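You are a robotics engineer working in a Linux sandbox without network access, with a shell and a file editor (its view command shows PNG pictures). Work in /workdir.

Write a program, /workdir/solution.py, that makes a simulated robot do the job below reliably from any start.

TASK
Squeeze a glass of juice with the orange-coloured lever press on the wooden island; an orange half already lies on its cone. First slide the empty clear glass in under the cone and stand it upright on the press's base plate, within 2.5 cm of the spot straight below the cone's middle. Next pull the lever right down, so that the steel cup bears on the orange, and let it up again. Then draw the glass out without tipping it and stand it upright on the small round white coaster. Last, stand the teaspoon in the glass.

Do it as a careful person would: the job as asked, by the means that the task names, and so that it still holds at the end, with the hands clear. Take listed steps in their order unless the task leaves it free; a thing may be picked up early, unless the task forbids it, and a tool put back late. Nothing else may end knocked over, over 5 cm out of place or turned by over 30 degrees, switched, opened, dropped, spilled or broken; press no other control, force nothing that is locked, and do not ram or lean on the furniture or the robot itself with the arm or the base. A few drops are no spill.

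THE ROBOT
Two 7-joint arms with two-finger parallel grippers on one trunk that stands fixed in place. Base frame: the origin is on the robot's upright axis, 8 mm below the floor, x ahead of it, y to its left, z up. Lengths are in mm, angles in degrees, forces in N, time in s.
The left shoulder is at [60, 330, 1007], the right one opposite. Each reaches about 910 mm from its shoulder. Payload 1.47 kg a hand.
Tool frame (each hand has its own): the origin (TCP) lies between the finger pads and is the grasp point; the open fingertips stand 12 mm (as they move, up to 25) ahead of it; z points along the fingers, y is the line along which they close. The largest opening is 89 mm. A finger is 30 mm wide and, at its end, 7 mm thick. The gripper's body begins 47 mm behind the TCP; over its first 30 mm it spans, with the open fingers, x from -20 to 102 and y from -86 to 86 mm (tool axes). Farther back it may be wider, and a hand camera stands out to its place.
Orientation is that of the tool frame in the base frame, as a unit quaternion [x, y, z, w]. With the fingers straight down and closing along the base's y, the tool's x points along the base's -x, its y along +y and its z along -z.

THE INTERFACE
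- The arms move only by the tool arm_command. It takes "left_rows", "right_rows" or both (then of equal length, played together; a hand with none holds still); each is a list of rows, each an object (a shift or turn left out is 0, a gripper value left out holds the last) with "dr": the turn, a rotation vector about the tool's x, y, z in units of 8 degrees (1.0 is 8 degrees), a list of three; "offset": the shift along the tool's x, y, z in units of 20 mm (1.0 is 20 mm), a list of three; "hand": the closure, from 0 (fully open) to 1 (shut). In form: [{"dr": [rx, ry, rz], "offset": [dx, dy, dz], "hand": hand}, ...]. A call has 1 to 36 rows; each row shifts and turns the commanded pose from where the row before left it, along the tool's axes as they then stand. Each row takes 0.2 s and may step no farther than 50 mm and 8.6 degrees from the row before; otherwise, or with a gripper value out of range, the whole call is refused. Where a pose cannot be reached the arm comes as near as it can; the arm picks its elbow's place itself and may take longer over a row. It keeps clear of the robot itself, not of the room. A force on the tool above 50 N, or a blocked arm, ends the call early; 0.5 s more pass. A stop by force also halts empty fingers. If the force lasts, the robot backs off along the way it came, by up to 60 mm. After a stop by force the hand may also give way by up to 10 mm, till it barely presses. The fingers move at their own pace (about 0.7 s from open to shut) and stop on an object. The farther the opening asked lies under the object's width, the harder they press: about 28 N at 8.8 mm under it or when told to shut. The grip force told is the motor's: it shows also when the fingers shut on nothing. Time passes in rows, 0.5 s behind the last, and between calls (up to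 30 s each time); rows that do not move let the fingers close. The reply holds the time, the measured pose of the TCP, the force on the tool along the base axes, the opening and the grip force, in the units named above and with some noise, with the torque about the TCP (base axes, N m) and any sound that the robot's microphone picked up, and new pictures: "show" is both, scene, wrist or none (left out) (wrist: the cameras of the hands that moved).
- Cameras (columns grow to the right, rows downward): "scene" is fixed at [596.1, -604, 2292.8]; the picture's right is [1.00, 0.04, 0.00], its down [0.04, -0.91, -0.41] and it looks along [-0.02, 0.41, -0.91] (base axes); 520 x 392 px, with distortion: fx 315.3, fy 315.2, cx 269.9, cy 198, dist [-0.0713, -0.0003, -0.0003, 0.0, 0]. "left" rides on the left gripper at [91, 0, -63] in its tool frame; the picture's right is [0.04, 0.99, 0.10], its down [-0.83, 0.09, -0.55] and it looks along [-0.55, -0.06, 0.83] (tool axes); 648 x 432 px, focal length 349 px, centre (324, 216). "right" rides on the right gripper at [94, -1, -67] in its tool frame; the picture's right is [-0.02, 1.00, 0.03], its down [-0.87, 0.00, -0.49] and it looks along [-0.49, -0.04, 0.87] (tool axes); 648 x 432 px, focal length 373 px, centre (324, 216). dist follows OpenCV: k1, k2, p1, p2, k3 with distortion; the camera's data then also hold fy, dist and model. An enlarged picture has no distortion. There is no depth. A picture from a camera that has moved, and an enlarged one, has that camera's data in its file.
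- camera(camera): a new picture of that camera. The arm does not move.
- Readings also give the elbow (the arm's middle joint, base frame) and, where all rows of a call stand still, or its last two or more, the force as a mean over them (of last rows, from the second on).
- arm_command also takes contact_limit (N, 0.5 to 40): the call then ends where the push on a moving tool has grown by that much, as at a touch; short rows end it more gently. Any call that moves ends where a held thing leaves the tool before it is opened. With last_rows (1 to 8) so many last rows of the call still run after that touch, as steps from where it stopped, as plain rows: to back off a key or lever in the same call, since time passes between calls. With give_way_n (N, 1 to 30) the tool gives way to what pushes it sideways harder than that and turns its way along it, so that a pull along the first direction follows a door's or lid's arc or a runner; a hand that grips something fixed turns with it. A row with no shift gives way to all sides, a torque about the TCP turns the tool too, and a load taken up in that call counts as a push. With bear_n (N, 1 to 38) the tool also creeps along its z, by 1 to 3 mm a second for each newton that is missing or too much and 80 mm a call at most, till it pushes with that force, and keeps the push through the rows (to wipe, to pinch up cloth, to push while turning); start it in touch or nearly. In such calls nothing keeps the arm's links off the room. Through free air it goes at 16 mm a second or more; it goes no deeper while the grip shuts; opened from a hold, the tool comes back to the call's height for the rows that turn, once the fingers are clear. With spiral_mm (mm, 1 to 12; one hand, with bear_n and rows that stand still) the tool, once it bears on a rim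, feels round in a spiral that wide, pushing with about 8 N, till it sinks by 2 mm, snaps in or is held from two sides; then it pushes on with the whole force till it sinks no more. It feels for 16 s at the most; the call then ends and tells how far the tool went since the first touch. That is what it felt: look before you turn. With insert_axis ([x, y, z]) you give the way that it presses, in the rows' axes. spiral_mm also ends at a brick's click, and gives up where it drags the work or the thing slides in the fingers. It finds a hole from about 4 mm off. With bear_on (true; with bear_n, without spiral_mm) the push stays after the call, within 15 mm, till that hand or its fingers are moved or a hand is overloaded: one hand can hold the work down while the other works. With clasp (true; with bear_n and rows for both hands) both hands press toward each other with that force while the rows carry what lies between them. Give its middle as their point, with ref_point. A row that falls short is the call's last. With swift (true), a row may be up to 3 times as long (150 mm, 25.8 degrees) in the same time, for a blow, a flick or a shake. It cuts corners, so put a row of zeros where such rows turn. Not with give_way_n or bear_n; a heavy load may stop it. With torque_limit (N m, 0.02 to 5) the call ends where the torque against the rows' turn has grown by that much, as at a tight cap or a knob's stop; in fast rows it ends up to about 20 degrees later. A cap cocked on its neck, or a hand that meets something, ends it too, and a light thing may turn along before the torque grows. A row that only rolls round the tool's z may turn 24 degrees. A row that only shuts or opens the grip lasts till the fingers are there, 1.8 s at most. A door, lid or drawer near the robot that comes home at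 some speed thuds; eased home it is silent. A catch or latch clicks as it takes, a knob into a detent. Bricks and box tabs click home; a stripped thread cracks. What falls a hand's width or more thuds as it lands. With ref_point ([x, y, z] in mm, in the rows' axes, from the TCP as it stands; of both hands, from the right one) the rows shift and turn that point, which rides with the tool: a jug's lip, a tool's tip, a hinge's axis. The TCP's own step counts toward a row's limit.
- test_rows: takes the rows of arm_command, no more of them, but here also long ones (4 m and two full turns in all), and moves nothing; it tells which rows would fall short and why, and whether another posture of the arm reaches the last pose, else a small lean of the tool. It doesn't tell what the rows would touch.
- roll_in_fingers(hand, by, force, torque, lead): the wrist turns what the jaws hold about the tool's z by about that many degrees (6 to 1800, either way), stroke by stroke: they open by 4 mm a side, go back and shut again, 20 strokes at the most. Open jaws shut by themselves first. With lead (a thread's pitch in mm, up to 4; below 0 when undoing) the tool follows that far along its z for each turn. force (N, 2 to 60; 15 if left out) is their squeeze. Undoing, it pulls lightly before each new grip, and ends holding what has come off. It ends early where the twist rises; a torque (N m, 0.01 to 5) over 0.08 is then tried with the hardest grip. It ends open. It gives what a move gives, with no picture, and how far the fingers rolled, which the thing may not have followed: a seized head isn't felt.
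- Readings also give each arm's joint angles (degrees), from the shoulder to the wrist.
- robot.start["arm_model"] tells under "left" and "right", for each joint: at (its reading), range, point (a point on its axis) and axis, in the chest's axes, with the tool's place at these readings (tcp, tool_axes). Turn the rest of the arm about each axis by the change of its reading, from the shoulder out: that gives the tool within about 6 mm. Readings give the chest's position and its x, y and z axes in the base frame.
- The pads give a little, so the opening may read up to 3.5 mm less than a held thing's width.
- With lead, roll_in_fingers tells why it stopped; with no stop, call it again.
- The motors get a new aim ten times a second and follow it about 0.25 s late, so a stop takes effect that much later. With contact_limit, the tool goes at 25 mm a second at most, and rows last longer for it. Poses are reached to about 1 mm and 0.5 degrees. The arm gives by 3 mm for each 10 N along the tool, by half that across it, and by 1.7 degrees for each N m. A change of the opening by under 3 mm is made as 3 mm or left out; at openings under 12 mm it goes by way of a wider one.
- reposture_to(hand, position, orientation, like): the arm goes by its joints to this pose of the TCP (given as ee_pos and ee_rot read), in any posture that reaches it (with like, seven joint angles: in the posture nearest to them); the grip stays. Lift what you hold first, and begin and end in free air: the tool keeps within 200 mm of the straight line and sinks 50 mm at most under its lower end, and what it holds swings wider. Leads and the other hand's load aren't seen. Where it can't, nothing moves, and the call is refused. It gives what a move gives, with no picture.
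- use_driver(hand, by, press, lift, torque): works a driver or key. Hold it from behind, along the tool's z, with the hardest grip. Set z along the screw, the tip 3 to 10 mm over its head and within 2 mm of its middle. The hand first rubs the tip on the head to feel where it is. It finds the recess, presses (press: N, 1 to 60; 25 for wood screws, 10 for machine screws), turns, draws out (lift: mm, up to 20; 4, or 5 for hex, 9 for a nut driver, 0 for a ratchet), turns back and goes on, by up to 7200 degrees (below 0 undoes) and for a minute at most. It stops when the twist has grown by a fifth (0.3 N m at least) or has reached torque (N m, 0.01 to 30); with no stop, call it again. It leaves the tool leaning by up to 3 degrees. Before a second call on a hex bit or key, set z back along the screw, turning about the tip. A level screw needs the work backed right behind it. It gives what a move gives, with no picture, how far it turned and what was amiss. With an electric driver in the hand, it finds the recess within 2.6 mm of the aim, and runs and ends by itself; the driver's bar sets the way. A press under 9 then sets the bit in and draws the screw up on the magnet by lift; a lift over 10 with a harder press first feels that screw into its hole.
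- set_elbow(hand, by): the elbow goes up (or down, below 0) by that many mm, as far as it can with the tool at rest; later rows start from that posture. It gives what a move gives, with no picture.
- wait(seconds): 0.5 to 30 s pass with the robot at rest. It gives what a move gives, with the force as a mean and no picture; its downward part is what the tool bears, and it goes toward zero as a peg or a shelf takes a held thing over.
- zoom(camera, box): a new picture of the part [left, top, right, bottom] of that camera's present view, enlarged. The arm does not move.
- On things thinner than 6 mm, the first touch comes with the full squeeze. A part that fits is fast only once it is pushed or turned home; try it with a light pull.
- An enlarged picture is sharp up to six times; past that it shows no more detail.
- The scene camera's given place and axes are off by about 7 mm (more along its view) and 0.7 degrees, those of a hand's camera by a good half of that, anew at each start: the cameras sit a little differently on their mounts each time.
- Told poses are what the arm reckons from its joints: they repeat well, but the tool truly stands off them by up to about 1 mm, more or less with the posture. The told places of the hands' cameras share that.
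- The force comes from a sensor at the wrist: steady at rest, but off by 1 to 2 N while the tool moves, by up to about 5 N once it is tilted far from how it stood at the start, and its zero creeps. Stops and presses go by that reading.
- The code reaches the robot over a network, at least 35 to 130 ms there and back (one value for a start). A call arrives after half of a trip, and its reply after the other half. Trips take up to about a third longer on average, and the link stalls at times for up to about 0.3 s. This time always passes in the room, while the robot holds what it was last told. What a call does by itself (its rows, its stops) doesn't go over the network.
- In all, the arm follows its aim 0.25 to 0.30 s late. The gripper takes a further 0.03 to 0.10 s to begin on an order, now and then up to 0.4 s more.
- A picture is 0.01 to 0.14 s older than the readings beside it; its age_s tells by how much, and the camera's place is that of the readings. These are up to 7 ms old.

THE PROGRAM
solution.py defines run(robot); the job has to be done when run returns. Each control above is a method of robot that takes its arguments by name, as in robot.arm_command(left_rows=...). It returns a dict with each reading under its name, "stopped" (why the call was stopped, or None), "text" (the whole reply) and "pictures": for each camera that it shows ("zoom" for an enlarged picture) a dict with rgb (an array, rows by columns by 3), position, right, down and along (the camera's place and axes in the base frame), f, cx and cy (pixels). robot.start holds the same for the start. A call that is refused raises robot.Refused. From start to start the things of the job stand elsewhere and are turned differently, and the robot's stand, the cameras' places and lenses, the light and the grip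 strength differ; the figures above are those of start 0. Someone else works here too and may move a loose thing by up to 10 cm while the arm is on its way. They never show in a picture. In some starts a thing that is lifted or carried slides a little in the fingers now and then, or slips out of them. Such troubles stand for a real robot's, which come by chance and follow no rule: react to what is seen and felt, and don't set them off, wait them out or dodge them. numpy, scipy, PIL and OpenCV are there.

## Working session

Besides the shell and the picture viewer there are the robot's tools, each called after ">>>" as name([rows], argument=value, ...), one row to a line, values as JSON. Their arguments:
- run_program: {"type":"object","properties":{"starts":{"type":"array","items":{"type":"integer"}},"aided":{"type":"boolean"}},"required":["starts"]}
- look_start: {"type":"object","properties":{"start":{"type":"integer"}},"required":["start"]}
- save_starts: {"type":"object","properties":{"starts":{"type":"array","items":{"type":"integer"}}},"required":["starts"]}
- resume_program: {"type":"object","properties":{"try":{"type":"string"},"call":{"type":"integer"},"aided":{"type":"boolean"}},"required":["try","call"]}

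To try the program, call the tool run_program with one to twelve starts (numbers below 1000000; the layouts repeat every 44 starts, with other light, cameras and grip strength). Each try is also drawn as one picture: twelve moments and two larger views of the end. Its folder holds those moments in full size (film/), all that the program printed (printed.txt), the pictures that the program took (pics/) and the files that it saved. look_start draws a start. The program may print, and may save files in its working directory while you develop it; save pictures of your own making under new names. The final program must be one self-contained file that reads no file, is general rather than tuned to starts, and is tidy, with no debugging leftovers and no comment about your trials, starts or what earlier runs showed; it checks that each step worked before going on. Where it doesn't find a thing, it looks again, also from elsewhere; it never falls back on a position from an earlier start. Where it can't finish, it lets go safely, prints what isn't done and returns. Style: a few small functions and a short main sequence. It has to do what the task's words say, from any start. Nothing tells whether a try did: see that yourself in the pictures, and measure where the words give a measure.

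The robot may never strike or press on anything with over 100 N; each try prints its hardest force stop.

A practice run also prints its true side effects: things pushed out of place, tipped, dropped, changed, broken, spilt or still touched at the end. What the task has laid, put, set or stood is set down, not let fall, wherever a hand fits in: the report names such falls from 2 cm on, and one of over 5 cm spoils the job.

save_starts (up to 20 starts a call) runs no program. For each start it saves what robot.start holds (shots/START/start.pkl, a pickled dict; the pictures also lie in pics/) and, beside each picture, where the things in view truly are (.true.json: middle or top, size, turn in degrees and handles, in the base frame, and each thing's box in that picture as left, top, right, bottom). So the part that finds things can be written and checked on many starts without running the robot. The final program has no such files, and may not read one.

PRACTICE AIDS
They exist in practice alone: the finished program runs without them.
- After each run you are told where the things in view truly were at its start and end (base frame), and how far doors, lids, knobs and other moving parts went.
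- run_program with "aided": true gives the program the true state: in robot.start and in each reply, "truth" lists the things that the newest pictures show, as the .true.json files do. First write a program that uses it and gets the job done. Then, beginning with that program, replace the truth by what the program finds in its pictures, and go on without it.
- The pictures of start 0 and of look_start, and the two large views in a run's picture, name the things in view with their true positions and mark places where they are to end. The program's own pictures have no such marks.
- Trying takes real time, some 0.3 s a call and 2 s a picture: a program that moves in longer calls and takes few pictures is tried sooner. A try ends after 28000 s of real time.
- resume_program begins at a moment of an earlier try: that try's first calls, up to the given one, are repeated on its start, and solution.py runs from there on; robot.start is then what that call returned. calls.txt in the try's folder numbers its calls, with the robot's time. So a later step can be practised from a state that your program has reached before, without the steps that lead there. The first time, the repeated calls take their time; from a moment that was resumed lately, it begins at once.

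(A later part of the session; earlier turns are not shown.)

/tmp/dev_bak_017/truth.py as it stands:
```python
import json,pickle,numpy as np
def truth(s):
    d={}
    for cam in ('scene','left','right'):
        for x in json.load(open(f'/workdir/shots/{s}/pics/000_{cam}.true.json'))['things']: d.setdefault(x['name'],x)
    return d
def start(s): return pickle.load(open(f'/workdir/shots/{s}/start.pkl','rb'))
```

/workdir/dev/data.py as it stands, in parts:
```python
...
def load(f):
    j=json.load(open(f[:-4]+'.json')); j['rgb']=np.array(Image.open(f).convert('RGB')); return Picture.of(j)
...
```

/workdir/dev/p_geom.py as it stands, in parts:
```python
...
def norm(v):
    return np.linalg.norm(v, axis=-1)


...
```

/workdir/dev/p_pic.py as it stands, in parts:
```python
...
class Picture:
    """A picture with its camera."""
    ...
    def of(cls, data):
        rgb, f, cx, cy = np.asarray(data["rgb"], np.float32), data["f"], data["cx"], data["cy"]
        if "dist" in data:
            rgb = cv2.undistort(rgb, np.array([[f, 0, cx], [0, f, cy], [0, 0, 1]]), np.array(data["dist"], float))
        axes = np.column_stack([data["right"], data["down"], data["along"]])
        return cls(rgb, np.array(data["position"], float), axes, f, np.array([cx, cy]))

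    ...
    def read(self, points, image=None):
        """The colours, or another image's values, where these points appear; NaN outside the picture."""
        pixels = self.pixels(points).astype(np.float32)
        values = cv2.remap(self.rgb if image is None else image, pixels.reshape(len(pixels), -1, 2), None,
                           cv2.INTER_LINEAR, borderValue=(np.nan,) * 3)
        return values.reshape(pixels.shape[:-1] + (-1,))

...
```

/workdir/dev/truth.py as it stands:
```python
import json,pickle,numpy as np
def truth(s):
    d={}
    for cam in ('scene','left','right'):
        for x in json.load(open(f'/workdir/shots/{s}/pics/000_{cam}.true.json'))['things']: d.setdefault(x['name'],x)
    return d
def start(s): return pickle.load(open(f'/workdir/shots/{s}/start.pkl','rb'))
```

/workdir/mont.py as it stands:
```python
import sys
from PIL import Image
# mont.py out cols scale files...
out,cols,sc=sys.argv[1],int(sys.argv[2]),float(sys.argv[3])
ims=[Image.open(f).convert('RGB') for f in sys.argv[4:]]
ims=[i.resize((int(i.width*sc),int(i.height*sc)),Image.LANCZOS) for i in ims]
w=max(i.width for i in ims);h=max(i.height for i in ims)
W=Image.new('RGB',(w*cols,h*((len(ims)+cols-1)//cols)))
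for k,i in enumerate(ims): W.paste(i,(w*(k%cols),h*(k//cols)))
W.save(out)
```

```bash
cd /workdir && grep -v "^park" runs/021_start49/log.txt | cut -c1-200 | head -70; ls runs/021_start49 runs/021_start49/film; tail -30 runs/021_start49/calls.txt | cut -c1-150 | head -5
```

```text
      see press scene [ 675.2 -258.6  900. ] off [-1.4  1.2] h -72.4 size 0.977 score 0.83
      see press scene [ 589.9 -278.7  900. ] off [-5.7  0.4] h -78.0 size 0.987 score 0.13
      see press scene [ 675.4 -258.9  900. ] off [ 0.2 -0.3] h -72.3 size 0.977 score 0.81
      see glass scene [ 375.9 -474.3  900. ] off [-0.2 -0.2] h 0.0 size 0.995 score 0.68
      see coaster scene [ 306.1 -597.5  900. ] off [0.1 0.2] h 0.0 size 0.980 score 0.67
      see spoon scene [ 383.8 -740.2  900. ] off [-0.   0.3] h 174.1 size 0.971 score 0.78
      see spoon scene [ 574.7 -799.1  900. ] off [-1.  -2.3] h -112.1 size 0.928 score 0.44
      see spoon scene [ 588.  -769.6  900. ] off [-20.1 -35.9] h -112.2 size 0.940 score 0.28
STEP touch_table 29.1
camera left [ 0.9  1.3 -4. ] 0.44
camera right [0.8 4.7 2.1] 0.40
plan touch_motion right 0.6 400 [0.55, -0.86, 0.85, 0.7, -0.77, 0.31]
      > 38.0 ['stopped in row 2 (right hand): the force on the tool passed its limit at 50 N (the readings are from after the stop); the commanded pose is now the measured one']
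TROUBLE the right arm stopped: stopped in row 2 (right hand): the force on the tool passed its limit at 50 N (the readings are from after the stop); the commanded pose is now the measured one
      see press scene [ 675.3 -259.   900. ] off [ 0.1 -0.3] h -72.4 size 0.976 score 0.81
      see glass scene [ 376.  -474.3  900. ] off [0.1 0. ] h 0.0 size 0.993 score 0.63
      see coaster scene [ 306.  -597.6  900. ] off [-0.1 -0.1] h 0.0 size 0.980 score 0.64
      see spoon scene [ 383.9 -740.4  900. ] off [ 0.  -0.2] h 174.2 size 0.973 score 0.78
STEP touch_table 47.6
camera left [ 0.  -0.1 -0. ] 0.46
camera right [ 0.2 -0.7 -0.5] 0.41
plan touch_motion right 0.6 400 [0.55, 0.58, -0.18, -0.34, 0.13, 0.06]
   near [ 471.4 -588.   961.2] w 36.0 F [-0.2 -1.2  4. ]
      > 57.2 ['stopped in row 2 (right hand): the force on the tool changed by as much as was asked; ']
table 936.9 [-0.4  0.2  1.3]
   above [ 471.9 -586.7 1024.6] w 35.6 F [ 0.1 -0.3 -0.5]
      see press scene [ 692.3 -221.   936.9] off [17.  37.7] h -73.1 size 0.975 score 0.62
PRESS MOVED [17.  37.7  0. ]
      see glass scene [ 399.3 -432.6  936.9] off [23.2 41.7] h 0.0 size 0.992 score 0.59
      see coaster scene [ 330.5 -553.9  936.9] off [24.5 43.7] h 0.0 size 0.954 score 0.65
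      see spoon scene [ 406.1 -693.1  936.9] off [22.2 47.3] h 174.3 size 0.941 score 0.77
STEP measure_press 67.6
      see press scene [ 692.7 -223.7  936.9] off [19.6  3.1] h -73.1 size 0.975 score 0.63
plan view_motion right 0.7 400 [0.39, 0.02, 0.44, -0.37, 0.26, 0.82]
      see press hand [ 663.3 -251.4  936.9] off [ -9.9 -24.6] h -71.2 size 1.006 score 0.31
      see press scene [ 692.3 -221.6  936.9] off [-0.4  2.1] h -73.6 size 0.975 score 0.62
measured press [ 663.3 -251.4  936.9] scene error [-29.4 -27.7   0. ]
press [ 644.3 -257.9  936.9] -71.2
      see press scene [ 662.9 -249.3  936.9] off [-0.4  2.1] h -73.3 size 0.975 score 0.62
      see glass scene [ 370.  -459.9  936.9] off [-29.2 -27.4] h 0.0 size 0.995 score 0.59
      see coaster scene [ 300.8 -581.8  936.9] off [-29.6 -27.9] h 0.0 size 0.954 score 0.65
      see spoon scene [ 376.6 -721.   936.9] off [-29.5 -27.9] h 174.3 size 0.943 score 0.76
STEP put_glass_under_cone 81.6
plan glass_motion right 3.1 400 [0.74, 0.43, -0.12, -0.0, -0.08, -0.09]
      see glass hand [ 355.5 -485.7  936.9] off [-14.5 -25.7] h 0.0 size 0.861 score 0.27
      see glass scene [ 368.9 -461.8  936.9] off [-1.2 -1.9] h 0.0 size 0.966 score 0.61
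   near [ 325.4 -532.1 1004. ] w 88.8 F [2.2 0.7 1.4]
      see glass hand [ 413.  -458.1  936.9] off [44.2  3.7] h 0.0 size 1.059 score 0.07
      see glass scene [ 369.  -461.5  936.9] off [0.2 0.2] h 0.0 size 0.969 score 0.59
   close [ 342.6 -505.1  997.1] w 88.8 F [1.8 0.5 1.3]
      see glass hand [ 340.3 -489.6  936.9] off [-28.7 -28.1] h 0.0 size 0.972 score 0.08
      see glass scene [ 369.2 -461.5  936.9] off [0.2 0.1] h 0.0 size 0.970 score 0.58
   take [ 367.5 -463.9  994.9] w 88.8 F [2.  0.8 1. ]
   grip 62.7 28.1 [2.2 0.5 1.1]
   lifted [ 367.4 -464.1 1021.9] w 62.7 F [ 1.9  0.9 -0.7]
   out [ 367.4 -464.2 1021.8] w 62.7 F [ 1.9  0.7 -0.9] lift 0.0
      > 101.3 ['stopped in row 10 (right hand): the held thing left the tool; the commanded pose is now the measured one']
TRUE [{'name': 'juice glass', 'centre': [473.0, -482.0, 930.0], 'size': [63.0, 62.0, 84.0], 'yaw': -120.0, 'tilt': 87, 'foot_top_z': [891.0, 969.0]}, {'name': 'citrus press cup stand', 'top': [650.0, 
      see glass hand [ 483.1 -422.5  936.9] off [72.5 15.4] h 0.0 size 0.942 score 0.08
      see glass scene [ 489.6 -414.5  936.9] off [79.  23.4] h 0.0 size 0.951 score 0.03
TROUBLE the glass is not where it was
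      see press scene [ 662.7 -249.3  936.9] off [-0.5  2.1] h -73.3 size 0.975 score 0.62
      see glass scene [  341.8 -1218.3   936.9] off [0.4 1.4] h 0.0 size 0.956 score 0.18
plan view_motion right 0.5 400 [0.38, -0.07, 0.19, -0.09, -0.66, 0.96]
      see glass hand [ 480.1 -389.9  936.9] off [-11.7  22.8] h 0.0 size 0.995 score 0.06
plan view_motion right 0.6 400 [0.49, -0.07, -0.18, -0.0, -0.7, 0.43]
      see glass hand [ 573.2 -369.5  936.9] off [ -72.8 -140.7] h 0.0 size 0.911 score 0.09
plan view_motion right 0.4 400 [0.47, -0.0, -0.49, 0.55, -0.78, -0.78]
      see glass hand [ 363.6 -525.7  936.9] off [26.  70.8] h 0.0 size 0.989 score 0.09
plan view_motion right 0.5 400 [0.52, 0.07, 0.65, 0.85, 0.43, 0.38]
runs/021_start49:
calls.txt
film
film.png
log.txt
map1.png
map2.png
map3.png
map4.png
pics
printed.txt
solution.py

runs/021_start49/film:
00_0s.png
01_17s.png
02_44s.png
03_58s.png
04_72s.png
05_89s.png
06_111s.png
07_129s.png
08_160s.png
09_192s.png
10_227s.png
11_269s.png
115 159.5 s arm_command
116 159.6 s camera
117 165.6 s arm_command
118 170.7 s arm_command
119 170.8 s camera
```

View /workdir/runs/021_start49/film.png

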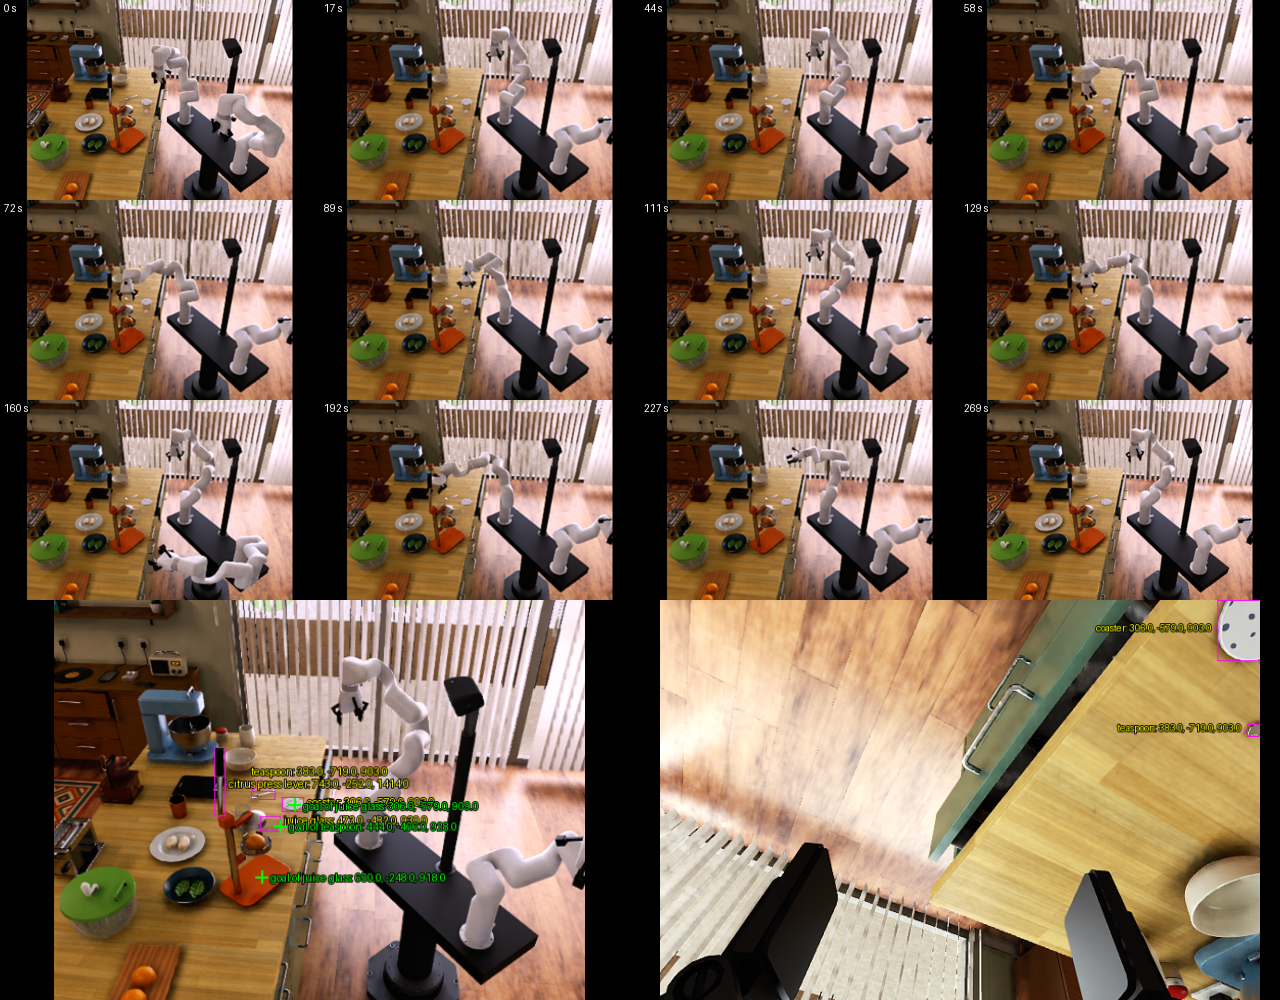

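```bash
cd /workdir && python3 -c "
import cv2
im=cv2.imread('runs/021_start49/map1.png'); print(im.shape)
im=im[250:480,60:280]; cv2.imwrite('/tmp/m.png',cv2.resize(im,None,fx=4,fy=4,interpolation=cv2.INTER_NEAREST))"; ls runs/021_start49/pics | head -50 | tr '\n' ' '; cat dev/p_see.py
```

```text
(521, 301, 3)
000_left.json 000_left.png 000_right.json 000_right.png 000_scene.json 000_scene.png 001_zoom.json 001_zoom.png 002_zoom.json 002_zoom.png 006_scene.json 006_scene.png 007_zoom.json 007_zoom.png 008_zoom.json 008_zoom.png 009_zoom.json 009_zoom.png 010_zoom.json 010_zoom.png 011_zoom.json 011_zoom.png 012_zoom.json 012_zoom.png 013_zoom.json 013_zoom.png 014_zoom.json 014_zoom.png 015_zoom.json 015_zoom.png 016_zoom.json 016_zoom.png 017_zoom.json 017_zoom.png 018_zoom.json 018_zoom.png 019_zoom.json 019_zoom.png 020_zoom.json 020_zoom.png 021_zoom.json 021_zoom.png 022_zoom.json 022_zoom.png 023_zoom.json 023_zoom.png 025_zoom.json 025_zoom.png 027_zoom.json 027_zoom.png 

# ---------------------------------------------------------------- finding things

@dataclass
class Kind:
    """How a thing looks: its outline seen from above, how far its side reaches down from that, and its colours."""
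    name: str
    outline: np.ndarray
    side: float
    turns: bool
    likeness: Callable = None
    least_score: float = 0.0
    size_leeway: float = 0.09

    @property
    def extent(self):
        return norm(self.outline[:, :2]).max()

    def shift(self, before, after):
        """How far the outline has moved at the most between two poses."""
        return norm(placed(after - before, self.outline)).max()

    def strokes(self, pose, size, eye):
        """The pieces of the silhouette that the thing shows to this eye."""
        corners = placed(pose, self.outline * np.asarray(size)[..., None, None])
        following = np.roll(corners, -1, axis=-2)
        facing = np.cross(eye - corners, following - corners)[..., 2] > 0
        return np.stack([corners, following], axis=-2) - self.side * facing[..., None, None] * UP

    def chances(self, view, pose, size):
        """How well the thing fits a view from above, when shifted from its middle to each pixel."""
        strokes = self.strokes(pose, size, view.eye)
        fit = view.matches(view.edges, strokes.mean(axis=1), view.directions(strokes))
        if self is SPOON:
            weights = np.repeat([[1.0], [-1.0]], len(SPOON_INSIDE), axis=0)
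            fit += view.matches(view.greyness, placed(pose, np.vstack([SPOON_INSIDE, SPOON_OUTSIDE])), weights)
        return fit


@dataclass
class Sighting:
    pose: np.ndarray
    size: float
    score: float

    @property
    def place(self):
        return self.pose[:3, 3]


def ring(radius, z, first=0.0, last=360.0, count=72):
    angles = np.radians(np.linspace(first, last, count, endpoint=False))
    return at_height(radius * np.column_stack([np.cos(angles), np.sin(angles)]), z)


def evenly(corners, count=120):
    """Points at equal steps round a closed line."""
    closed = np.vstack([corners, corners[:1]])
    run = np.concatenate([[0], np.cumsum(norm(np.diff(closed, axis=0)))])
    return np.column_stack([np.interp(np.linspace(0, run[-1], count, endpoint=False), run, c) for c in closed.T])


def ramp(value, none, full):
    return float(np.nan_to_num(np.clip((value - none) / (full - none), 0, 1)))


def tints(view, pose, points):
    """The logarithms of the colours at those of these points of a thing that are in view."""
    light = np.log(view.read(placed(pose, points)) + 10)
    seen = np.isfinite(light).all(axis=-1)
    return light[seen] if seen.any() else np.zeros((1, 3))


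def like_press(view, pose, size):
    """A bright red plate, with a round tray above it and a black grip high up."""
    plate, wood = tints(view, pose, PRESS.outline * [0.8, 0.85, 1]), tints(view, pose, PRESS.outline * [1.35, 1.25, 0])
    red = ramp(np.percentile(plate[:, 0] - plate[:, 1], 80), 0.25, 0.55)
    bright = ramp(np.median(plate[:, 0]) - np.percentile(wood[:, 0], 70), -0.7, -0.3)
    tray = view.support(TRAY.strokes(pose, 1.0, view.eye) + raster(np.zeros(3), 6, 2).reshape(-1, 1, 1, 3)).max()
    grip = tints(view, pose, placed(lever_frame(0), np.linspace(170 * UP, 240 * UP, 8)) - at_height(PLATE_MIDDLE, 0.0))
    black = ramp(np.median(plate[:, 0]) - np.median(grip.max(axis=1)), 0.4, 1.2)
    return red * bright * (0.5 + tray + 0.4 * black)


def like_glass(view, pose, size):
    """A thin dark rim with much the same colours on both sides."""
    rings = [placed(pose, size * ring(GLASS_RADIUS + r, GLASS_HEIGHT)) for r in np.arange(-4, 4.1, 0.5)]
    colours = np.log(view.read(np.array(rings)) + 10)
    light = colours.mean(axis=-1)
    depth = np.minimum(light[:5].max(axis=0), light[-5:].max(axis=0)) - light[5:-5].min(axis=0)
    clear = np.mean(norm(colours[0] - colours[-1]) < 0.7)
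    return ramp(np.mean(np.clip(np.nan_to_num(depth), 0, 0.5)), 0.05, 0.35) * ramp(clear, -0.15, 0.5)


def like_coaster(view, pose, size):
    """Flat white with a few dark specks, on something darker."""
    inside = tints(view, pose, np.vstack([ring(r, COASTER_TOP, count=3 * r) for r in range(3, 42, 3)]))
    outside, white = tints(view, pose, ring(64, 0.0)), np.median(inside, axis=0)
    plain = np.mean(norm(inside - white) < 0.12)
    return ramp(white[2] - np.median(outside[:, 2]), 0.05, 0.2) * ramp(np.ptp(white), 0.5, 0.3) * ramp(plain, 0.4, 0.7)


def like_laden_coaster(view, pose, size):
    """White round much of its edge, on something darker."""
    edge = tints(view, pose, size * np.vstack([ring(r, COASTER_TOP) for r in (38, 41, 44)]))
    outside, white = tints(view, pose, ring(64, 0.0)), np.median(edge[edge[:, 2] >= np.median(edge[:, 2])], axis=0)
    return ramp(white[2] - np.median(outside[:, 2]), 0.05, 0.2) * ramp(np.ptp(white), 0.5, 0.3)


def like_spoon(view, pose, size):
    """Grey on plain wood, with a round bowl."""
    metal, around = tints(view, pose, size * SPOON_INSIDE), tints(view, pose, size * SPOON_OUTSIDE * [1.05, 1.3, 1])
    wood = np.median(around, axis=0)
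    grey = ramp(wood[0] - wood[2] - np.median(metal[:, 0] - metal[:, 2]), 0.0, 0.12)
    plain = ramp(np.mean(norm(around - wood) < 0.4), 0.3, 0.6)
    bowl = max(view.support(SPOON.strokes(pose, size, view.eye)[:36]), 0)
    return grey * plain * (0.5 + 1.5 * bowl)


PRESS = Kind("press", evenly(np.vstack([
    ring(PLATE_CORNER - 1.5, PLATE_TOP - 1, 90 * i, 90 * i + 100, 10) + at_height(corner, 0.0)
    for i, corner in enumerate((PLATE_HALF - PLATE_CORNER) * [[1, 1], [-1, 1], [-1, -1], [1, -1]])])),
    10.0, True, like_press, 0.28, 0.025)
TRAY = Kind("tray", ring(59, 171.0) - at_height(PLATE_MIDDLE, 0.0), 8.0, False)
GLASS = Kind("glass", ring(GLASS_RADIUS, GLASS_HEIGHT), 0.0, False, like_glass, 0.3)
COASTER = Kind("coaster", ring(50, COASTER_TOP), 2.0, False, like_coaster, 0.4)
LADEN_COASTER = replace(COASTER, likeness=like_laden_coaster, least_score=0.3)
SPOON = Kind("spoon", evenly(np.vstack([ring(np.array([19, 11.7]), 7.0, 18, 351, 37) - [41, 0, 0],
                                        [[58, -7, 5], [60, -5, 5], [60, 5, 5], [58, 7, 5]]])),
             1.5, True, like_spoon, 0.36)
SPOON_INSIDE = evenly(np.array([[-57, 0, 7], [-42, -9, 7], [-22, -1, 6], [57, -4, 5],
                                [57, 4, 5], [-22, 1, 6], [-42, 9, 7]]))
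SPOON_OUTSIDE = evenly(np.array([[-68, -10, 0], [-42, -20, 0], [-12, -11, 0], [68, -13, 0],
                                 [68, 13, 0], [-12, 11, 0], [-42, 20, 0], [-68, 10, 0]]))


def climb(merit, guess, spread, count=60, rounds=8):
    """The values near a guess with the greatest merit, found by ever narrower chance trials, and that merit."""
    for shrink in 0.75 ** np.arange(rounds):
        trials = guess + shrink * np.multiply(spread, RNG.normal(size=(count, len(guess))))
        merits = merit(trials)
        guess = trials[np.argsort(merits)[-5:]].mean(axis=0)
    return guess, merits.max()


def camera_error(picture, tool):
    """How far a hand's camera sits from its told place, in the tool's axes, judged by the open fingers."""
    light = np.sqrt(np.minimum(picture.rgb.max(axis=-1) / 150, 1))
    edge = np.vstack([np.linspace(a, b, 8) * [1, side, 1] for side in (1, -1) for a, b, _ in FINGER_EDGES])
    outward = np.vstack([np.tile(out, (8, 1)) * [1, side, 1] for side in (1, -1) for _, _, out in FINGER_EDGES])

    def contrast(errors):
        steps = [picture.read(placed(tool, edge + gap * outward - errors[:, None]), light)
                 - picture.read(placed(tool, edge - gap * outward - errors[:, None]), light) for gap in (0.4, 1, 2.5)]
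        return np.nan_to_num(steps).mean(axis=(0, 2, 3)) - (norm(errors) / 100) ** 2
    return climb(contrast, np.zeros(3), 4.0, 400, 14)


def top_view(picture, kind, near, radius, detail):
    """The view from above, at the height of a thing's outline, with up to so many pixels to its extent."""
    pitch = max(0.8 * norm(near - picture.eye) / picture.f, kind.extent / detail)
    return picture.from_above(near + kind.outline[0, 2] * UP, radius + 1.3 * kind.extent, pitch), pitch


def settle(picture, kind, guess):
    """The sighting near a guess (x, y, z, heading, size) at which the outline fits best."""
    def fit(trials):
        strokes = kind.strokes(pose_of(trials[:, :3], turn(2, trials[:, 3])), trials[:, 4], view.eye)
        return view.support(strokes) * np.clip(2 - np.abs(trials[:, 4] - 1) / kind.size_leeway, 0, 1)

    for detail in (25, 60):
        view, pitch = top_view(picture, kind, guess[:3], 10.0, detail)
        spread = [pitch, pitch, 0, 60 * kind.turns / detail, 11 * kind.size_leeway / detail]
        guess, score = climb(fit, guess, spread, 50, 7)
    pose = pose_of(guess[:3], turn(2, guess[3]))
    return Sighting(pose, guess[4], score * kind.likeness(picture, pose, guess[4]))


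def sightings(picture, kind, near, radius, heading=None, count=6, where=lambda places: True):
    """The best matches of a kind of thing that stands at the height of a point and within radius of it."""
    view, pitch = top_view(picture, kind, near, radius, 25)
    if kind.turns:
        shapes = [(h, 1.0) for h in (range(0, 360, 5) if heading is None else heading + np.arange(-30, 31, 5))]
    else:
        shapes = [(0.0, size) for size in (0.95, 1.0, 1.05)]
    maps = np.array([kind.chances(view, pose_of(near, turn(2, h)), size) for h, size in shapes])
    places = raster(near, radius + 1.3 * kind.extent, pitch)
    best, found = np.where((norm(places - near) < radius) & where(places), maps.max(axis=0), 0), []
    for _ in range(count):
        row, column = np.unravel_index(np.argmax(best), best.shape)
        if best[row, column] < 0.15:
            break
        h, size = shapes[np.argmax(maps[:, row, column])]
        flips = (0, 180) if kind.turns and heading is None else (0,)
        found += [settle(picture, kind, np.array([*places[row, column], h + flip, size])) for flip in flips]
        best[norm(places - places[row, column]) < (0.6 * kind.extent if heading is None else 9)] = 0
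    return found


def best_sighting(picture, kind, near, radius, heading=None, trust=1.0):
    """The best match near a point if it is good enough, else None. One right at the point counts trust times."""
    def merit(sighting):
        return sighting.score * (1 + (trust - 1) * ramp(apart(sighting.place, near), 10, 4))

    unmoved = settle(picture, kind, np.array([*near, heading or 0.0, 1.0]))
    best = max([unmoved] + sightings(picture, kind, near, radius, heading), key=merit)
    note("      see", kind.name, "hand" if norm(picture.eye - near) < 700 else "scene", *([best.place, "off", (best.place - near)[:2], "h %.1f size %.3f score %.2f" % (heading_of(best.pose[:3, 0]), best.size, best.score)] if best else [None]))  #DEV
    return best if merit(best) > kind.least_score else None


def spoon_in_juice(picture, glass):
    """Whether something grey breaks the orange surface of the juice."""
    points = raster(glass + JUICE_LEVEL * UP, 22, 1.0)
    red, _, blue = np.moveaxis(picture.read(points), -1, 0)
    warmth, inside = (red - blue) / (red + blue + 20), apart(points, glass) < 21
    return ndimage.binary_opening(inside & (warmth < 0.6 * np.percentile(warmth[inside], 75))).sum() > 90


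def bare_wood(view, press):
    """Where a view from above is smooth and of the colour that the table has round the press."""
    tint = cv2.GaussianBlur(np.log(view.rgb + 0.3 * view.rgb.mean(axis=-1, keepdims=True) + 10), (0, 0), 0.7)
    samples = view.read(placed(press, np.vstack([ring(r, 0.0, 200, 400, 40) for r in (160, 200, 240, 280)])), tint)
    wood = samples[np.argmax((norm(samples[:, None] - samples) < 0.12).sum(axis=1))]
    light, contrast = (tint - wood).mean(axis=-1), cv2.morphologyEx(tint, cv2.MORPH_GRADIENT, np.ones((4, 4)))
    hue, leeway = tint - wood - light[..., None], 0.1 + 0.3 * (wood[0] - wood[2])
    bare = (norm(hue) < leeway) & (light > -0.9)
    bare &= (contrast < 0.13 + 2 * np.nanmedian(contrast[bare], axis=0)).all(axis=-1)
    nearby = cv2.GaussianBlur(np.dstack([np.nan_to_num(hue), bare]) * bare[..., None], (0, 0), 14)
    return bare & (norm(hue - nearby[..., :3] / (nearby[..., 3:] + 1e-6)) < 0.35 * leeway)


def table_edge(view, places, press):
    """A pose on the table's near edge, x pointing inward: the longest line before the press with wood behind it."""
    strong = (norm(view.edges) > 0.3) & (norm(places - press[:3, 3]) < 1000)
    points, edges, wood, lines = places[strong], view.edges[strong], bare_wood(view, press).astype(float), []
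    for heading in np.arange(-75, 75, 0.5):
        inward, depths = turn(2, heading)[:, 0], np.arange(180, 900, 8)
        behind = sum(ndimage.map_coordinates(wood, view.pixels(points + depth * inward).T[::-1], order=0)
                     for depth in (25, 50, 90))
        votes, _ = np.histogram(points @ inward, depths, weights=-behind * (edges @ turn(2, 2 * heading)[:2, 0]))
        votes[depths[1:] > press[:3, 3] @ inward - 70] = 0
        lines.append((votes.max(), heading, depths[np.argmax(votes)] + 4))
    _, heading, depth = max(lines)
    return pose_of(depth * turn(2, heading)[:, 0], turn(2, heading))
```

View /tmp/m.png

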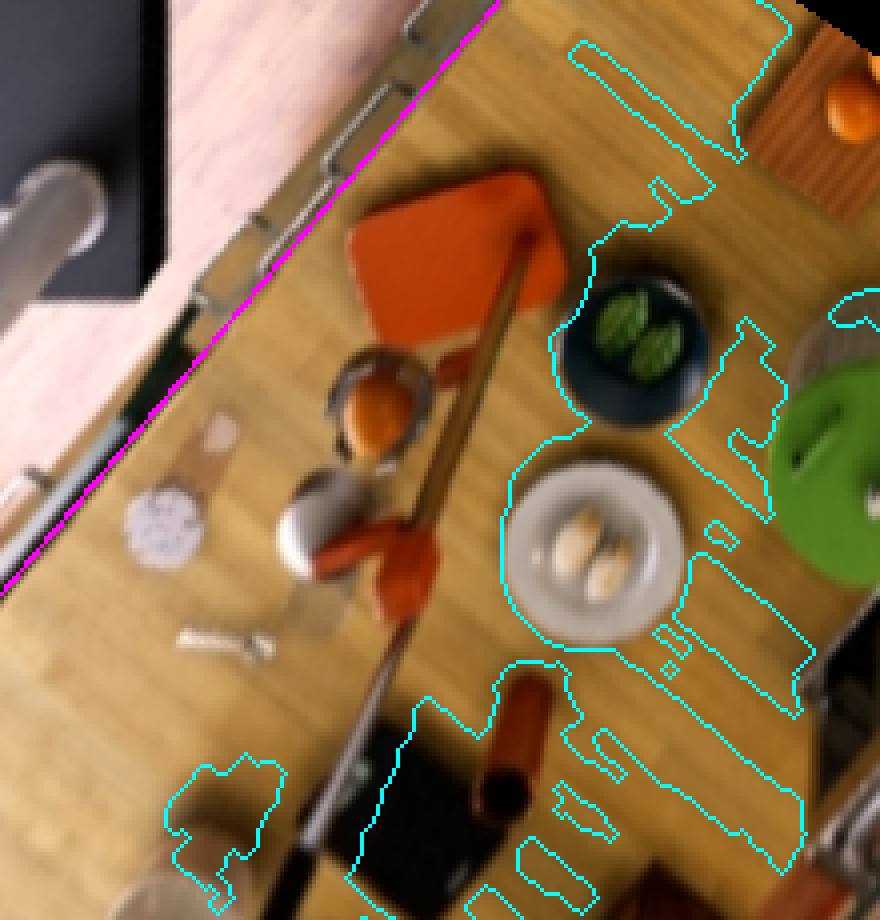

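```bash
cd /workdir; cat dev/p_pic.py; cat dev/data.py; python3 - <<'E'
import pickle,numpy as np
for n in range(32):
    s=pickle.load(open(f'/workdir/shots/{n}/start.pkl','rb'))
    print(n,np.round(s['pictures']['scene']['position']).astype(int).tolist(),end='; ')
E
```

```text
# ---------------------------------------------------------------- pictures

@dataclass
class Picture:
    """A picture with its camera."""
    rgb: np.ndarray
    eye: np.ndarray
    axes: np.ndarray
    f: float
    centre: np.ndarray

    @classmethod
    def of(cls, data):
        rgb, f, cx, cy = np.asarray(data["rgb"], np.float32), data["f"], data["cx"], data["cy"]
        if "dist" in data:
            rgb = cv2.undistort(rgb, np.array([[f, 0, cx], [0, f, cy], [0, 0, 1]]), np.array(data["dist"], float))
        axes = np.column_stack([data["right"], data["down"], data["along"]])
        return cls(rgb, np.array(data["position"], float), axes, f, np.array([cx, cy]))

    @property
    def size(self):
        return np.array(self.rgb.shape[1::-1])

    def pixels(self, points):
        local = (np.asarray(points) - self.eye) @ self.axes
        return self.centre + self.f * local[..., :2] / np.maximum(local[..., 2:], 1.0)

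    def shows(self, points):
        pixels = self.pixels(points)
        return ((pixels > 1) & (pixels < self.size - 2)).all(axis=-1)

    def read(self, points, image=None):
        """The colours, or another image's values, where these points appear; NaN outside the picture."""
        pixels = self.pixels(points).astype(np.float32)
        values = cv2.remap(self.rgb if image is None else image, pixels.reshape(len(pixels), -1, 2), None,
                           cv2.INTER_LINEAR, borderValue=(np.nan,) * 3)
        return values.reshape(pixels.shape[:-1] + (-1,))

    def from_above(self, middle, radius, pitch):
        """The level square round a point, as a camera in the same place sees it when it looks straight down."""
        points = raster(middle, radius, pitch)
        smooth = cv2.GaussianBlur(self.rgb, (0, 0), 0.4 * pitch * self.f / norm(middle - self.eye))
        return Picture(self.read(points, smooth), self.eye, np.diag([1.0, 1.0, -1.0]),
                       (self.eye[2] - middle[2]) / pitch, (self.eye - points[0, 0])[:2] / pitch)

    @cached_property
    def edges(self):
        """At each pixel the edge's strength against the strongest near by, times the cosine and sine of twice its direction."""
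        light = cv2.GaussianBlur(np.log(self.rgb + 30), (0, 0), 0.7)
        light -= 0.5 * light.mean(axis=-1, keepdims=True)
        slopes = np.gradient(light, axis=0) - 1j * np.gradient(light, axis=1)
        field = np.nan_to_num((slopes ** 2).sum(axis=-1))
        field = cv2.GaussianBlur(np.dstack([field.real, field.imag, np.abs(field)]).astype(np.float32), (0, 0), 0.7)
        return field[..., :2] / (cv2.dilate(field[..., 2], np.ones((9, 9))) + 0.03 ** 2)[..., None]

    @cached_property
    def greyness(self):
        """How much greyer each pixel is than those round it, up to 1."""
        warmth = np.log((self.rgb[..., 0] + 10) / (self.rgb[..., 2] + 10))
        ground = cv2.medianBlur(np.clip(100 * np.nan_to_num(warmth), 0, 255).astype(np.uint8), 21) / 100
        return np.nan_to_num(np.clip(5 * (ground - warmth) / (ground + 0.3) - 0.6, 0, 1))[..., None]

    def directions(self, strokes):
        """The cosine and sine of twice the direction in which short strokes appear."""
        run = np.diff(self.pixels(strokes), axis=-2)[..., 0, :]
        angle = 2 * np.arctan2(run[..., 1], run[..., 0])
        return np.stack([np.cos(angle), np.sin(angle)], axis=-1)

    def support(self, strokes):
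        """How well these strokes lie on edges, up to 1."""
        edges = np.nan_to_num(self.read(strokes.mean(axis=-2), self.edges))
        return (edges * self.directions(strokes)).sum(axis=-1).mean(axis=-1)

    def matches(self, field, points, weights):
        """The weighted mean of a field at points round the picture's middle, when they are shifted to each pixel."""
        offsets = np.rint(self.pixels(points) - self.size // 2).astype(int)
        half = np.abs(offsets).max()
        kernel = np.zeros((2 * half + 1, 2 * half + 1, field.shape[2]), np.float32)
        np.add.at(kernel, tuple((offsets + half).T[::-1]), weights / len(points))
        return sum(cv2.filter2D(field[..., i], -1, kernel[..., i], borderType=cv2.BORDER_CONSTANT)
                   for i in range(field.shape[2]))


def raster(middle, radius, pitch):
    steps = pitch * np.arange(-int(radius / pitch), int(radius / pitch) + 1)
    return middle + at_height(np.stack(np.meshgrid(steps, steps), axis=-1), 0.0)
import sys,glob,json,time,os;sys.path.insert(0,'/workdir/dev')
from truth import *
from PIL import Image
import numpy as np
def src(names='head dev geom arm plan motion pic see cell job'): return ''.join(open(f'/workdir/dev/p_{n}.py').read() for n in names.split() if os.path.exists(f'/workdir/dev/p_{n}.py'))
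exec(compile(src(),'lib','exec'))
note=lambda *a:print(*a)
np.set_printoptions(precision=1,suppress=True,linewidth=170)
def load(f):
    j=json.load(open(f[:-4]+'.json')); j['rgb']=np.array(Image.open(f).convert('RGB')); return Picture.of(j)
def tiles(d): return [load(f) for f in sorted(glob.glob(d+'/pics/*zoom.png'))[:9]]
def hands(d): return [load(f) for f in sorted(glob.glob(d+'/pics/*_left.png')+glob.glob(d+'/pics/*_right.png')) if '000_' not in f]
S10=[1,4,5,9,10,14,15,19,21,23,27,30]
class T:
    def __init__(s,n):
        t=truth(n); st=t['citrus press cup stand']; s.table=st['top'][2]-18
        s.press=pose_of(at_height(st['top'],s.table),turn(2,st['yaw']-180)); s.glass=at_height(t['juice glass']['centre'],s.table); s.gsize=t['juice glass']['size']
        s.coaster=at_height(t['coaster']['centre'],s.table+5.5); s.csize=t['coaster']['size'][0]; sp=t['teaspoon']; s.spoon_length=sp['size'][0]
        R=turn(2,sp['yaw']+180); s.spoon=pose_of(at_height(sp['centre'],s.table)-R[:,0]*s.spoon_length/2,R); s.spoon_mid=at_height(sp['centre'],s.table); s.t=t
def sheet(ims,cols,f='/tmp/a.png'):
    h=max(i.shape[0] for i in ims);w=max(i.shape[1] for i in ims)
    W=np.zeros((h*((len(ims)+cols-1)//cols),w*cols,3),np.uint8)
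    for k,i in enumerate(ims):
        if i.ndim==2:i=np.dstack([i]*3)
        W[h*(k//cols):h*(k//cols)+i.shape[0],w*(k%cols):w*(k%cols)+i.shape[1]]=np.clip(i,0,255)
    Image.fromarray(W).save(f)
def dang(a,b): return (heading_of(a[:3,0])-heading_of(b[:3,0])+180)%360-180
def ground(p,px,z):
    r=p.axes@np.r_[(np.array(px)-p.centre)/p.f,1]; return p.eye+r*(z-p.eye[2])/r[2]
def held(run):
    "hand pictures taken with the camera low and level (glass work)"
    out=[]
    for f in sorted(glob.glob(f'/workdir/runs/{run}/pics/*_left.json')+glob.glob(f'/workdir/runs/{run}/pics/*_right.json')):
        j=json.load(open(f))
        if j['position'][2]<1095 and j['along'][2]>-0.68: out.append(f[:-5]+'.png')
    return out
import re
DONE=['014_start6','014_start7']+['015_start%d'%n for n in (8,9,10,11,13)]+['017_start%d'%n for n in (12,14,15,16,17,18,19,20)]
def lastglass(r): return np.array([float(x) for x in re.findall(r'see glass hand \[([^\]]*)\]',open(f'/workdir/runs/{r}/log.txt').read())[-1].split()])
def crop(p,pt,mm,size=200):
    c=p.pixels(pt); h=mm*p.f/norm(pt-p.eye); k=size/(2*h)
    return cv2.warpAffine(p.rgb,np.array([[k,0,size/2-k*c[0]],[0,k,size/2-k*c[1]]]),(size,size),flags=cv2.INTER_CUBIC)
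0 [596, -604, 2293]; 1 [396, -274, 2244]; 2 [407, -19, 2287]; 3 [208, -241, 2287]; 4 [-33, -88, 2221]; 5 [234, -657, 2333]; 6 [283, -91, 2269]; 7 [432, -342, 2261]; 8 [223, -328, 2280]; 9 [417, -278, 2329]; 10 [36, 126, 2244]; 11 [444, -75, 2316]; 12 [-8, -550, 2303]; 13 [140, -40, 2245]; 14 [-280, -1066, 1894]; 15 [-385, -837, 2190]; 16 [167, 119, 2253]; 17 [347, -228, 2291]; 18 [316, 56, 2266]; 19 [-183, -1582, 2179]; 20 [488, -300, 2264]; 21 [226, 209, 2245]; 22 [223, 15, 2294]; 23 [-128, -1161, 1920]; 24 [46, -331, 2259]; 25 [400, -64, 2261]; 26 [295, -128, 2260]; 27 [346, -180, 2233]; 28 [459, 129, 2272]; 29 [395, -34, 2325]; 30 [273, -352, 2242]; 31 [154, -191, 2221]; 
```

```bash
cd /workdir && cat runs/021_start49/pics/000_scene.json | head -c 600; echo; python3 - <<'E'
exec(open('/workdir/dev/data.py').read())
for k,v in truth(5).items(): print(k,v.get('centre',v.get('top')),v.get('yaw'))
E
cat dev/truth.py; ls runs | tr '\n' ' '
```

```text
{"position": [1239.1, 1079.2, 2319.5], "right": [-0.8238, 0.5669, 0.0], "down": [0.3236, 0.4702, -0.8211], "along": [-0.4655, -0.6764, -0.5707], "f": 512.4, "cx": 273.1, "cy": 184.2, "fy": 512.4, "dist": [-0.0531, 0.0178, -0.0012, 0.0, 0], "model": "radial", "age_s": 0.09}
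juice glass [373.0, -460.0, 942.0] -131.0
citrus press cup stand [650.0, -248.0, 918.0] 108.0
citrus press lever [743.0, -252.0, 1414.0] None
coaster [306.0, -579.0, 903.0] -129.0
teaspoon [383.0, -719.0, 903.0] -4.0
citrus press cup [656.0, -246.0, 1193.0] None
orange half [650.0, -248.0, 1090.0] 38.0
rice beaker [544.0, -559.0, 951.0] 67.0
citrus press [669.0, -242.0, 1088.0] -72.0
import json,pickle,numpy as np
def truth(s):
    d={}
    for cam in ('scene','left','right'):
        for x in json.load(open(f'/workdir/shots/{s}/pics/000_{cam}.true.json'))['things']: d.setdefault(x['name'],x)
    return d
def start(s): return pickle.load(open(f'/workdir/shots/{s}/start.pkl','rb'))
003_start0 004_start0 005_start0 006_start0 007_start0 008_start0 009_start0 010_start1 010_start10 010_start14 010_start15 010_start19 010_start21 010_start23 010_start27 010_start30 010_start4 010_start5 010_start9 011_start0 011_start1 011_start4 012_start0 012_start1 012_start4 013_start0 013_start2 013_start5 014_start3 014_start6 014_start7 014_start8 015_start10 015_start11 015_start12 015_start13 015_start8 015_start9 016_start11 017_start12 017_start14 017_start15 017_start16 017_start17 017_start18 017_start19 017_start20 018_start15 018_start21 018_start22 018_start23 018_start27 018_start29 019_start0 019_start1 019_start15 019_start2 019_start24 019_start25 019_start26 019_start28 019_start3 019_start30 019_start31 019_start4 021_start49 
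```

View /workdir/runs/021_start49/pics/006_scene.png

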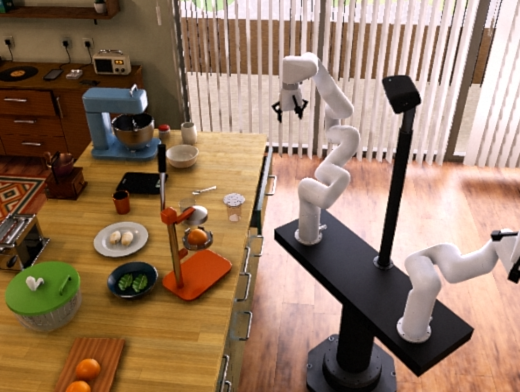

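>>> save_starts(starts=[44,45,46,47,48,49,50,51,52,53,54,55,56,57,58,59,60,61,62,63])

```text
shots/44: start.pkl, pics/000_scene.true.json, pics/000_right.true.json, pics/000_left.true.json
shots/45: start.pkl, pics/000_scene.true.json, pics/000_right.true.json, pics/000_left.true.json
shots/46: start.pkl, pics/000_scene.true.json, pics/000_right.true.json, pics/000_left.true.json
shots/47: start.pkl, pics/000_scene.true.json, pics/000_right.true.json, pics/000_left.true.json
shots/48: start.pkl, pics/000_scene.true.json, pics/000_right.true.json, pics/000_left.true.json
shots/49: start.pkl, pics/000_scene.true.json, pics/000_right.true.json, pics/000_left.true.json
shots/50: start.pkl, pics/000_scene.true.json, pics/000_right.true.json, pics/000_left.true.json
shots/51: start.pkl, pics/000_scene.true.json, pics/000_right.true.json, pics/000_left.true.json
shots/52: start.pkl, pics/000_scene.true.json, pics/000_right.true.json, pics/000_left.true.json
shots/53: start.pkl, pics/000_scene.true.json, pics/000_right.true.json, pics/000_left.true.json
shots/54: start.pkl, pics/000_scene.true.json, pics/000_right.true.json, pics/000_left.true.json
shots/55: start.pkl, pics/000_scene.true.json, pics/000_right.true.json, pics/000_left.true.json
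shots/56: start.pkl, pics/000_scene.true.json, pics/000_right.true.json, pics/000_left.true.json
shots/57: start.pkl, pics/000_scene.true.json, pics/000_right.true.json, pics/000_left.true.json
shots/58: start.pkl, pics/000_scene.true.json, pics/000_right.true.json, pics/000_left.true.json
shots/59: start.pkl, pics/000_scene.true.json, pics/000_right.true.json, pics/000_left.true.json
shots/60: start.pkl, pics/000_scene.true.json, pics/000_right.true.json, pics/000_left.true.json
shots/61: start.pkl, pics/000_scene.true.json, pics/000_right.true.json, pics/000_left.true.json
shots/62: start.pkl, pics/000_scene.true.json, pics/000_right.true.json, pics/000_left.true.json
shots/63: start.pkl, pics/000_scene.true.json, pics/000_right.true.json, pics/000_left.true.json
```

>>> save_starts(starts=[64,65,66,67,68,69,70,71,72,73,74,75,88,89,90,91,92,93,94,95])

```text
shots/64: start.pkl, pics/000_scene.true.json, pics/000_right.true.json, pics/000_left.true.json
shots/65: start.pkl, pics/000_scene.true.json, pics/000_right.true.json, pics/000_left.true.json
shots/66: start.pkl, pics/000_scene.true.json, pics/000_right.true.json, pics/000_left.true.json
shots/67: start.pkl, pics/000_scene.true.json, pics/000_right.true.json, pics/000_left.true.json
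shots/68: start.pkl, pics/000_scene.true.json, pics/000_right.true.json, pics/000_left.true.json
shots/69: start.pkl, pics/000_scene.true.json, pics/000_right.true.json, pics/000_left.true.json
shots/70: start.pkl, pics/000_scene.true.json, pics/000_right.true.json, pics/000_left.true.json
shots/71: start.pkl, pics/000_scene.true.json, pics/000_right.true.json, pics/000_left.true.json
shots/72: start.pkl, pics/000_scene.true.json, pics/000_right.true.json, pics/000_left.true.json
shots/73: start.pkl, pics/000_scene.true.json, pics/000_right.true.json, pics/000_left.true.json
shots/74: start.pkl, pics/000_scene.true.json, pics/000_right.true.json, pics/000_left.true.json
shots/75: start.pkl, pics/000_scene.true.json, pics/000_right.true.json, pics/000_left.true.json
shots/88: start.pkl, pics/000_scene.true.json, pics/000_right.true.json, pics/000_left.true.json
shots/89: start.pkl, pics/000_scene.true.json, pics/000_right.true.json, pics/000_left.true.json
shots/90: start.pkl, pics/000_scene.true.json, pics/000_right.true.json, pics/000_left.true.json
shots/91: start.pkl, pics/000_scene.true.json, pics/000_right.true.json, pics/000_left.true.json
shots/92: start.pkl, pics/000_scene.true.json, pics/000_right.true.json, pics/000_left.true.json
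shots/93: start.pkl, pics/000_scene.true.json, pics/000_right.true.json, pics/000_left.true.json
shots/94: start.pkl, pics/000_scene.true.json, pics/000_right.true.json, pics/000_left.true.json
shots/95: start.pkl, pics/000_scene.true.json, pics/000_right.true.json, pics/000_left.true.json
```

```bash
cd /workdir && python3 - <<'E'
exec(open('/workdir/dev/data.py').read())
for n in list(range(32))+list(range(44,76))+list(range(88,96)):
    s=start(n); p=Picture.of(s['pictures']['scene']); t=truth(n)
    c=np.array(t['citrus press cup stand']['top']) if 'citrus press cup stand' in t else np.array(truth(n%44)['citrus press cup stand']['top'])
    d=p.eye-c; el=np.degrees(np.arcsin(d[2]/norm(d)))
    t0=truth(n%44); same=all(np.allclose(t[k].get('centre',[0])[:2],t0[k].get('centre',[0])[:2],atol=2) for k in t if k in t0)
    sc=[x['name'] for x in json.load(open(f'/workdir/shots/{n}/pics/000_scene.true.json'))['things']]
    miss=[k for k in ('juice glass','coaster','teaspoon','rice beaker') if k not in sc]
    if n>43 or el<60: print(n,p.eye.round().astype(int),'el %.0f d %.0f f %.0f'%(el,norm(d),p.f),p.size,'z',c[2]-18,'' if same else 'DIFF',miss or '')
E
```

```text
14 [ -280 -1066  1894] el 39 d 1553 f 309 [520 392] z 907.0  ['rice beaker']
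15 [-385 -837 2190] el 50 d 1665 f 319 [520 392] z 905.0  ['rice beaker']
19 [ -183 -1582  2179] el 42 d 1871 f 369 [520 392] z 906.0  ['rice beaker']
23 [ -128 -1161  1920] el 41 d 1531 f 310 [520 392] z 897.0  ['rice beaker']
44 [ 761 -803 2155] el 54 d 1527 f 282 [520 392] z 908.0  ['rice beaker']
45 [ 124  -57 2233] el 63 d 1459 f 371 [520 392] z 910.0  ['rice beaker']
46 [ 473 -360 2218] el 62 d 1475 f 366 [520 392] z 894.0  ['rice beaker']
47 [ 272  -45 2321] el 75 d 1451 f 497 [520 392] z 899.0  ['rice beaker']
48 [  18 -106 2238] el 64 d 1480 f 394 [520 392] z 890.0  ['rice beaker']
49 [1239 1079 2320] el 44 d 2018 f 512 [520 392] z 900.0  
50 [ 800 -225 2239] el 67 d 1429 f 328 [520 392] z 907.0  ['rice beaker']
51 [ 279  -95 2276] el 68 d 1465 f 445 [520 392] z 901.0  ['rice beaker']
52 [ 306 -221 2307] el 71 d 1474 f 334 [520 392] z 894.0  ['rice beaker']
53 [ 501 -283 2331] el 75 d 1463 f 327 [520 392] z 902.0  ['rice beaker']
54 [ 160 -192 2267] el 64 d 1495 f 351 [520 392] z 909.0  ['rice beaker']
55 [ 638 -274 2289] el 67 d 1487 f 341 [520 392] z 899.0  ['rice beaker']
56 [ 682  505 1978] el 54 d 1319 f 332 [520 392] z 892.0  ['rice beaker']
57 [  89 -112 2221] el 63 d 1447 f 311 [520 392] z 909.0  ['rice beaker']
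58 [-177 -770 2224] el 53 d 1622 f 358 [520 392] z 907.0  ['rice beaker']
59 [1096  194 1933] el 50 d 1322 f 347 [520 392] z 905.0  ['rice beaker']
60 [ 376  -17 2317] el 77 d 1435 f 464 [520 392] z 902.0  ['rice beaker']
61 [ 476 -150 2318] el 71 d 1480 f 307 [520 392] z 905.0  ['rice beaker']
62 [ 849 -285 2248] el 69 d 1426 f 341 [520 392] z 902.0  ['rice beaker']
63 [ 973  789 2128] el 43 d 1768 f 507 [520 392] z 906.0  ['rice beaker']
64 [ 284  -66 2270] el 70 d 1431 f 451 [520 392] z 910.0  ['rice beaker']
65 [  12  -10 2223] el 69 d 1392 f 384 [520 392] z 909.0  ['rice beaker']
66 [ 188  -60 2282] el 66 d 1500 f 395 [520 392] z 895.0  ['rice beaker']
67 [   58 -1086  2115] el 51 d 1549 f 326 [520 392] z 897.0  ['rice beaker']
68 [ 257    1 2341] el 79 d 1443 f 502 [520 392] z 905.0  
69 [ 154 -153 2211] el 65 d 1435 f 351 [520 392] z 893.0  ['rice beaker']
70 [ 316 -193 2258] el 66 d 1461 f 335 [520 392] z 908.0  ['rice beaker']
71 [ 547  163 2304] el 77 d 1427 f 495 [520 392] z 897.0  ['rice beaker']
72 [ 501 -311 2196] el 61 d 1477 f 328 [520 392] z 892.0  ['rice beaker']
73 [ 248 -204 2278] el 66 d 1488 f 386 [520 392] z 903.0  ['rice beaker']
74 [ 263  -86 2286] el 69 d 1457 f 396 [520 392] z 909.0  ['rice beaker']
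75 [ 438 -106 2278] el 69 d 1465 f 339 [520 392] z 891.0  ['rice beaker']
88 [ 605 -603 2293] el 63 d 1533 f 318 [520 392] z 908.0  ['rice beaker']
89 [ 654 -210 2254] el 65 d 1463 f 350 [520 392] z 910.0  ['rice beaker']
90 [ 497 -327 2232] el 64 d 1469 f 374 [520 392] z 894.0  ['rice beaker']
91 [ 222  161 2284] el 74 d 1422 f 502 [520 392] z 899.0  ['rice beaker']
92 [   5   13 2244] el 66 d 1458 f 404 [520 392] z 890.0  ['rice beaker']
93 [  506 -1037  2069] el 55 d 1403 f 298 [520 392] z 900.0  
94 [ 200  249 2230] el 67 d 1416 f 446 [520 392] z 907.0  ['rice beaker']
95 [ 432 -381 2247] el 63 d 1495 f 361 [520 392] z 901.0  ['rice beaker']
```

```bash
cd /workdir && python3 mont.py /tmp/a.png 3 1 $(for n in 44 56 58 59 63 67 93 68 62; do echo shots/$n/pics/000_scene.png; done)
```

```text
(no output)
```

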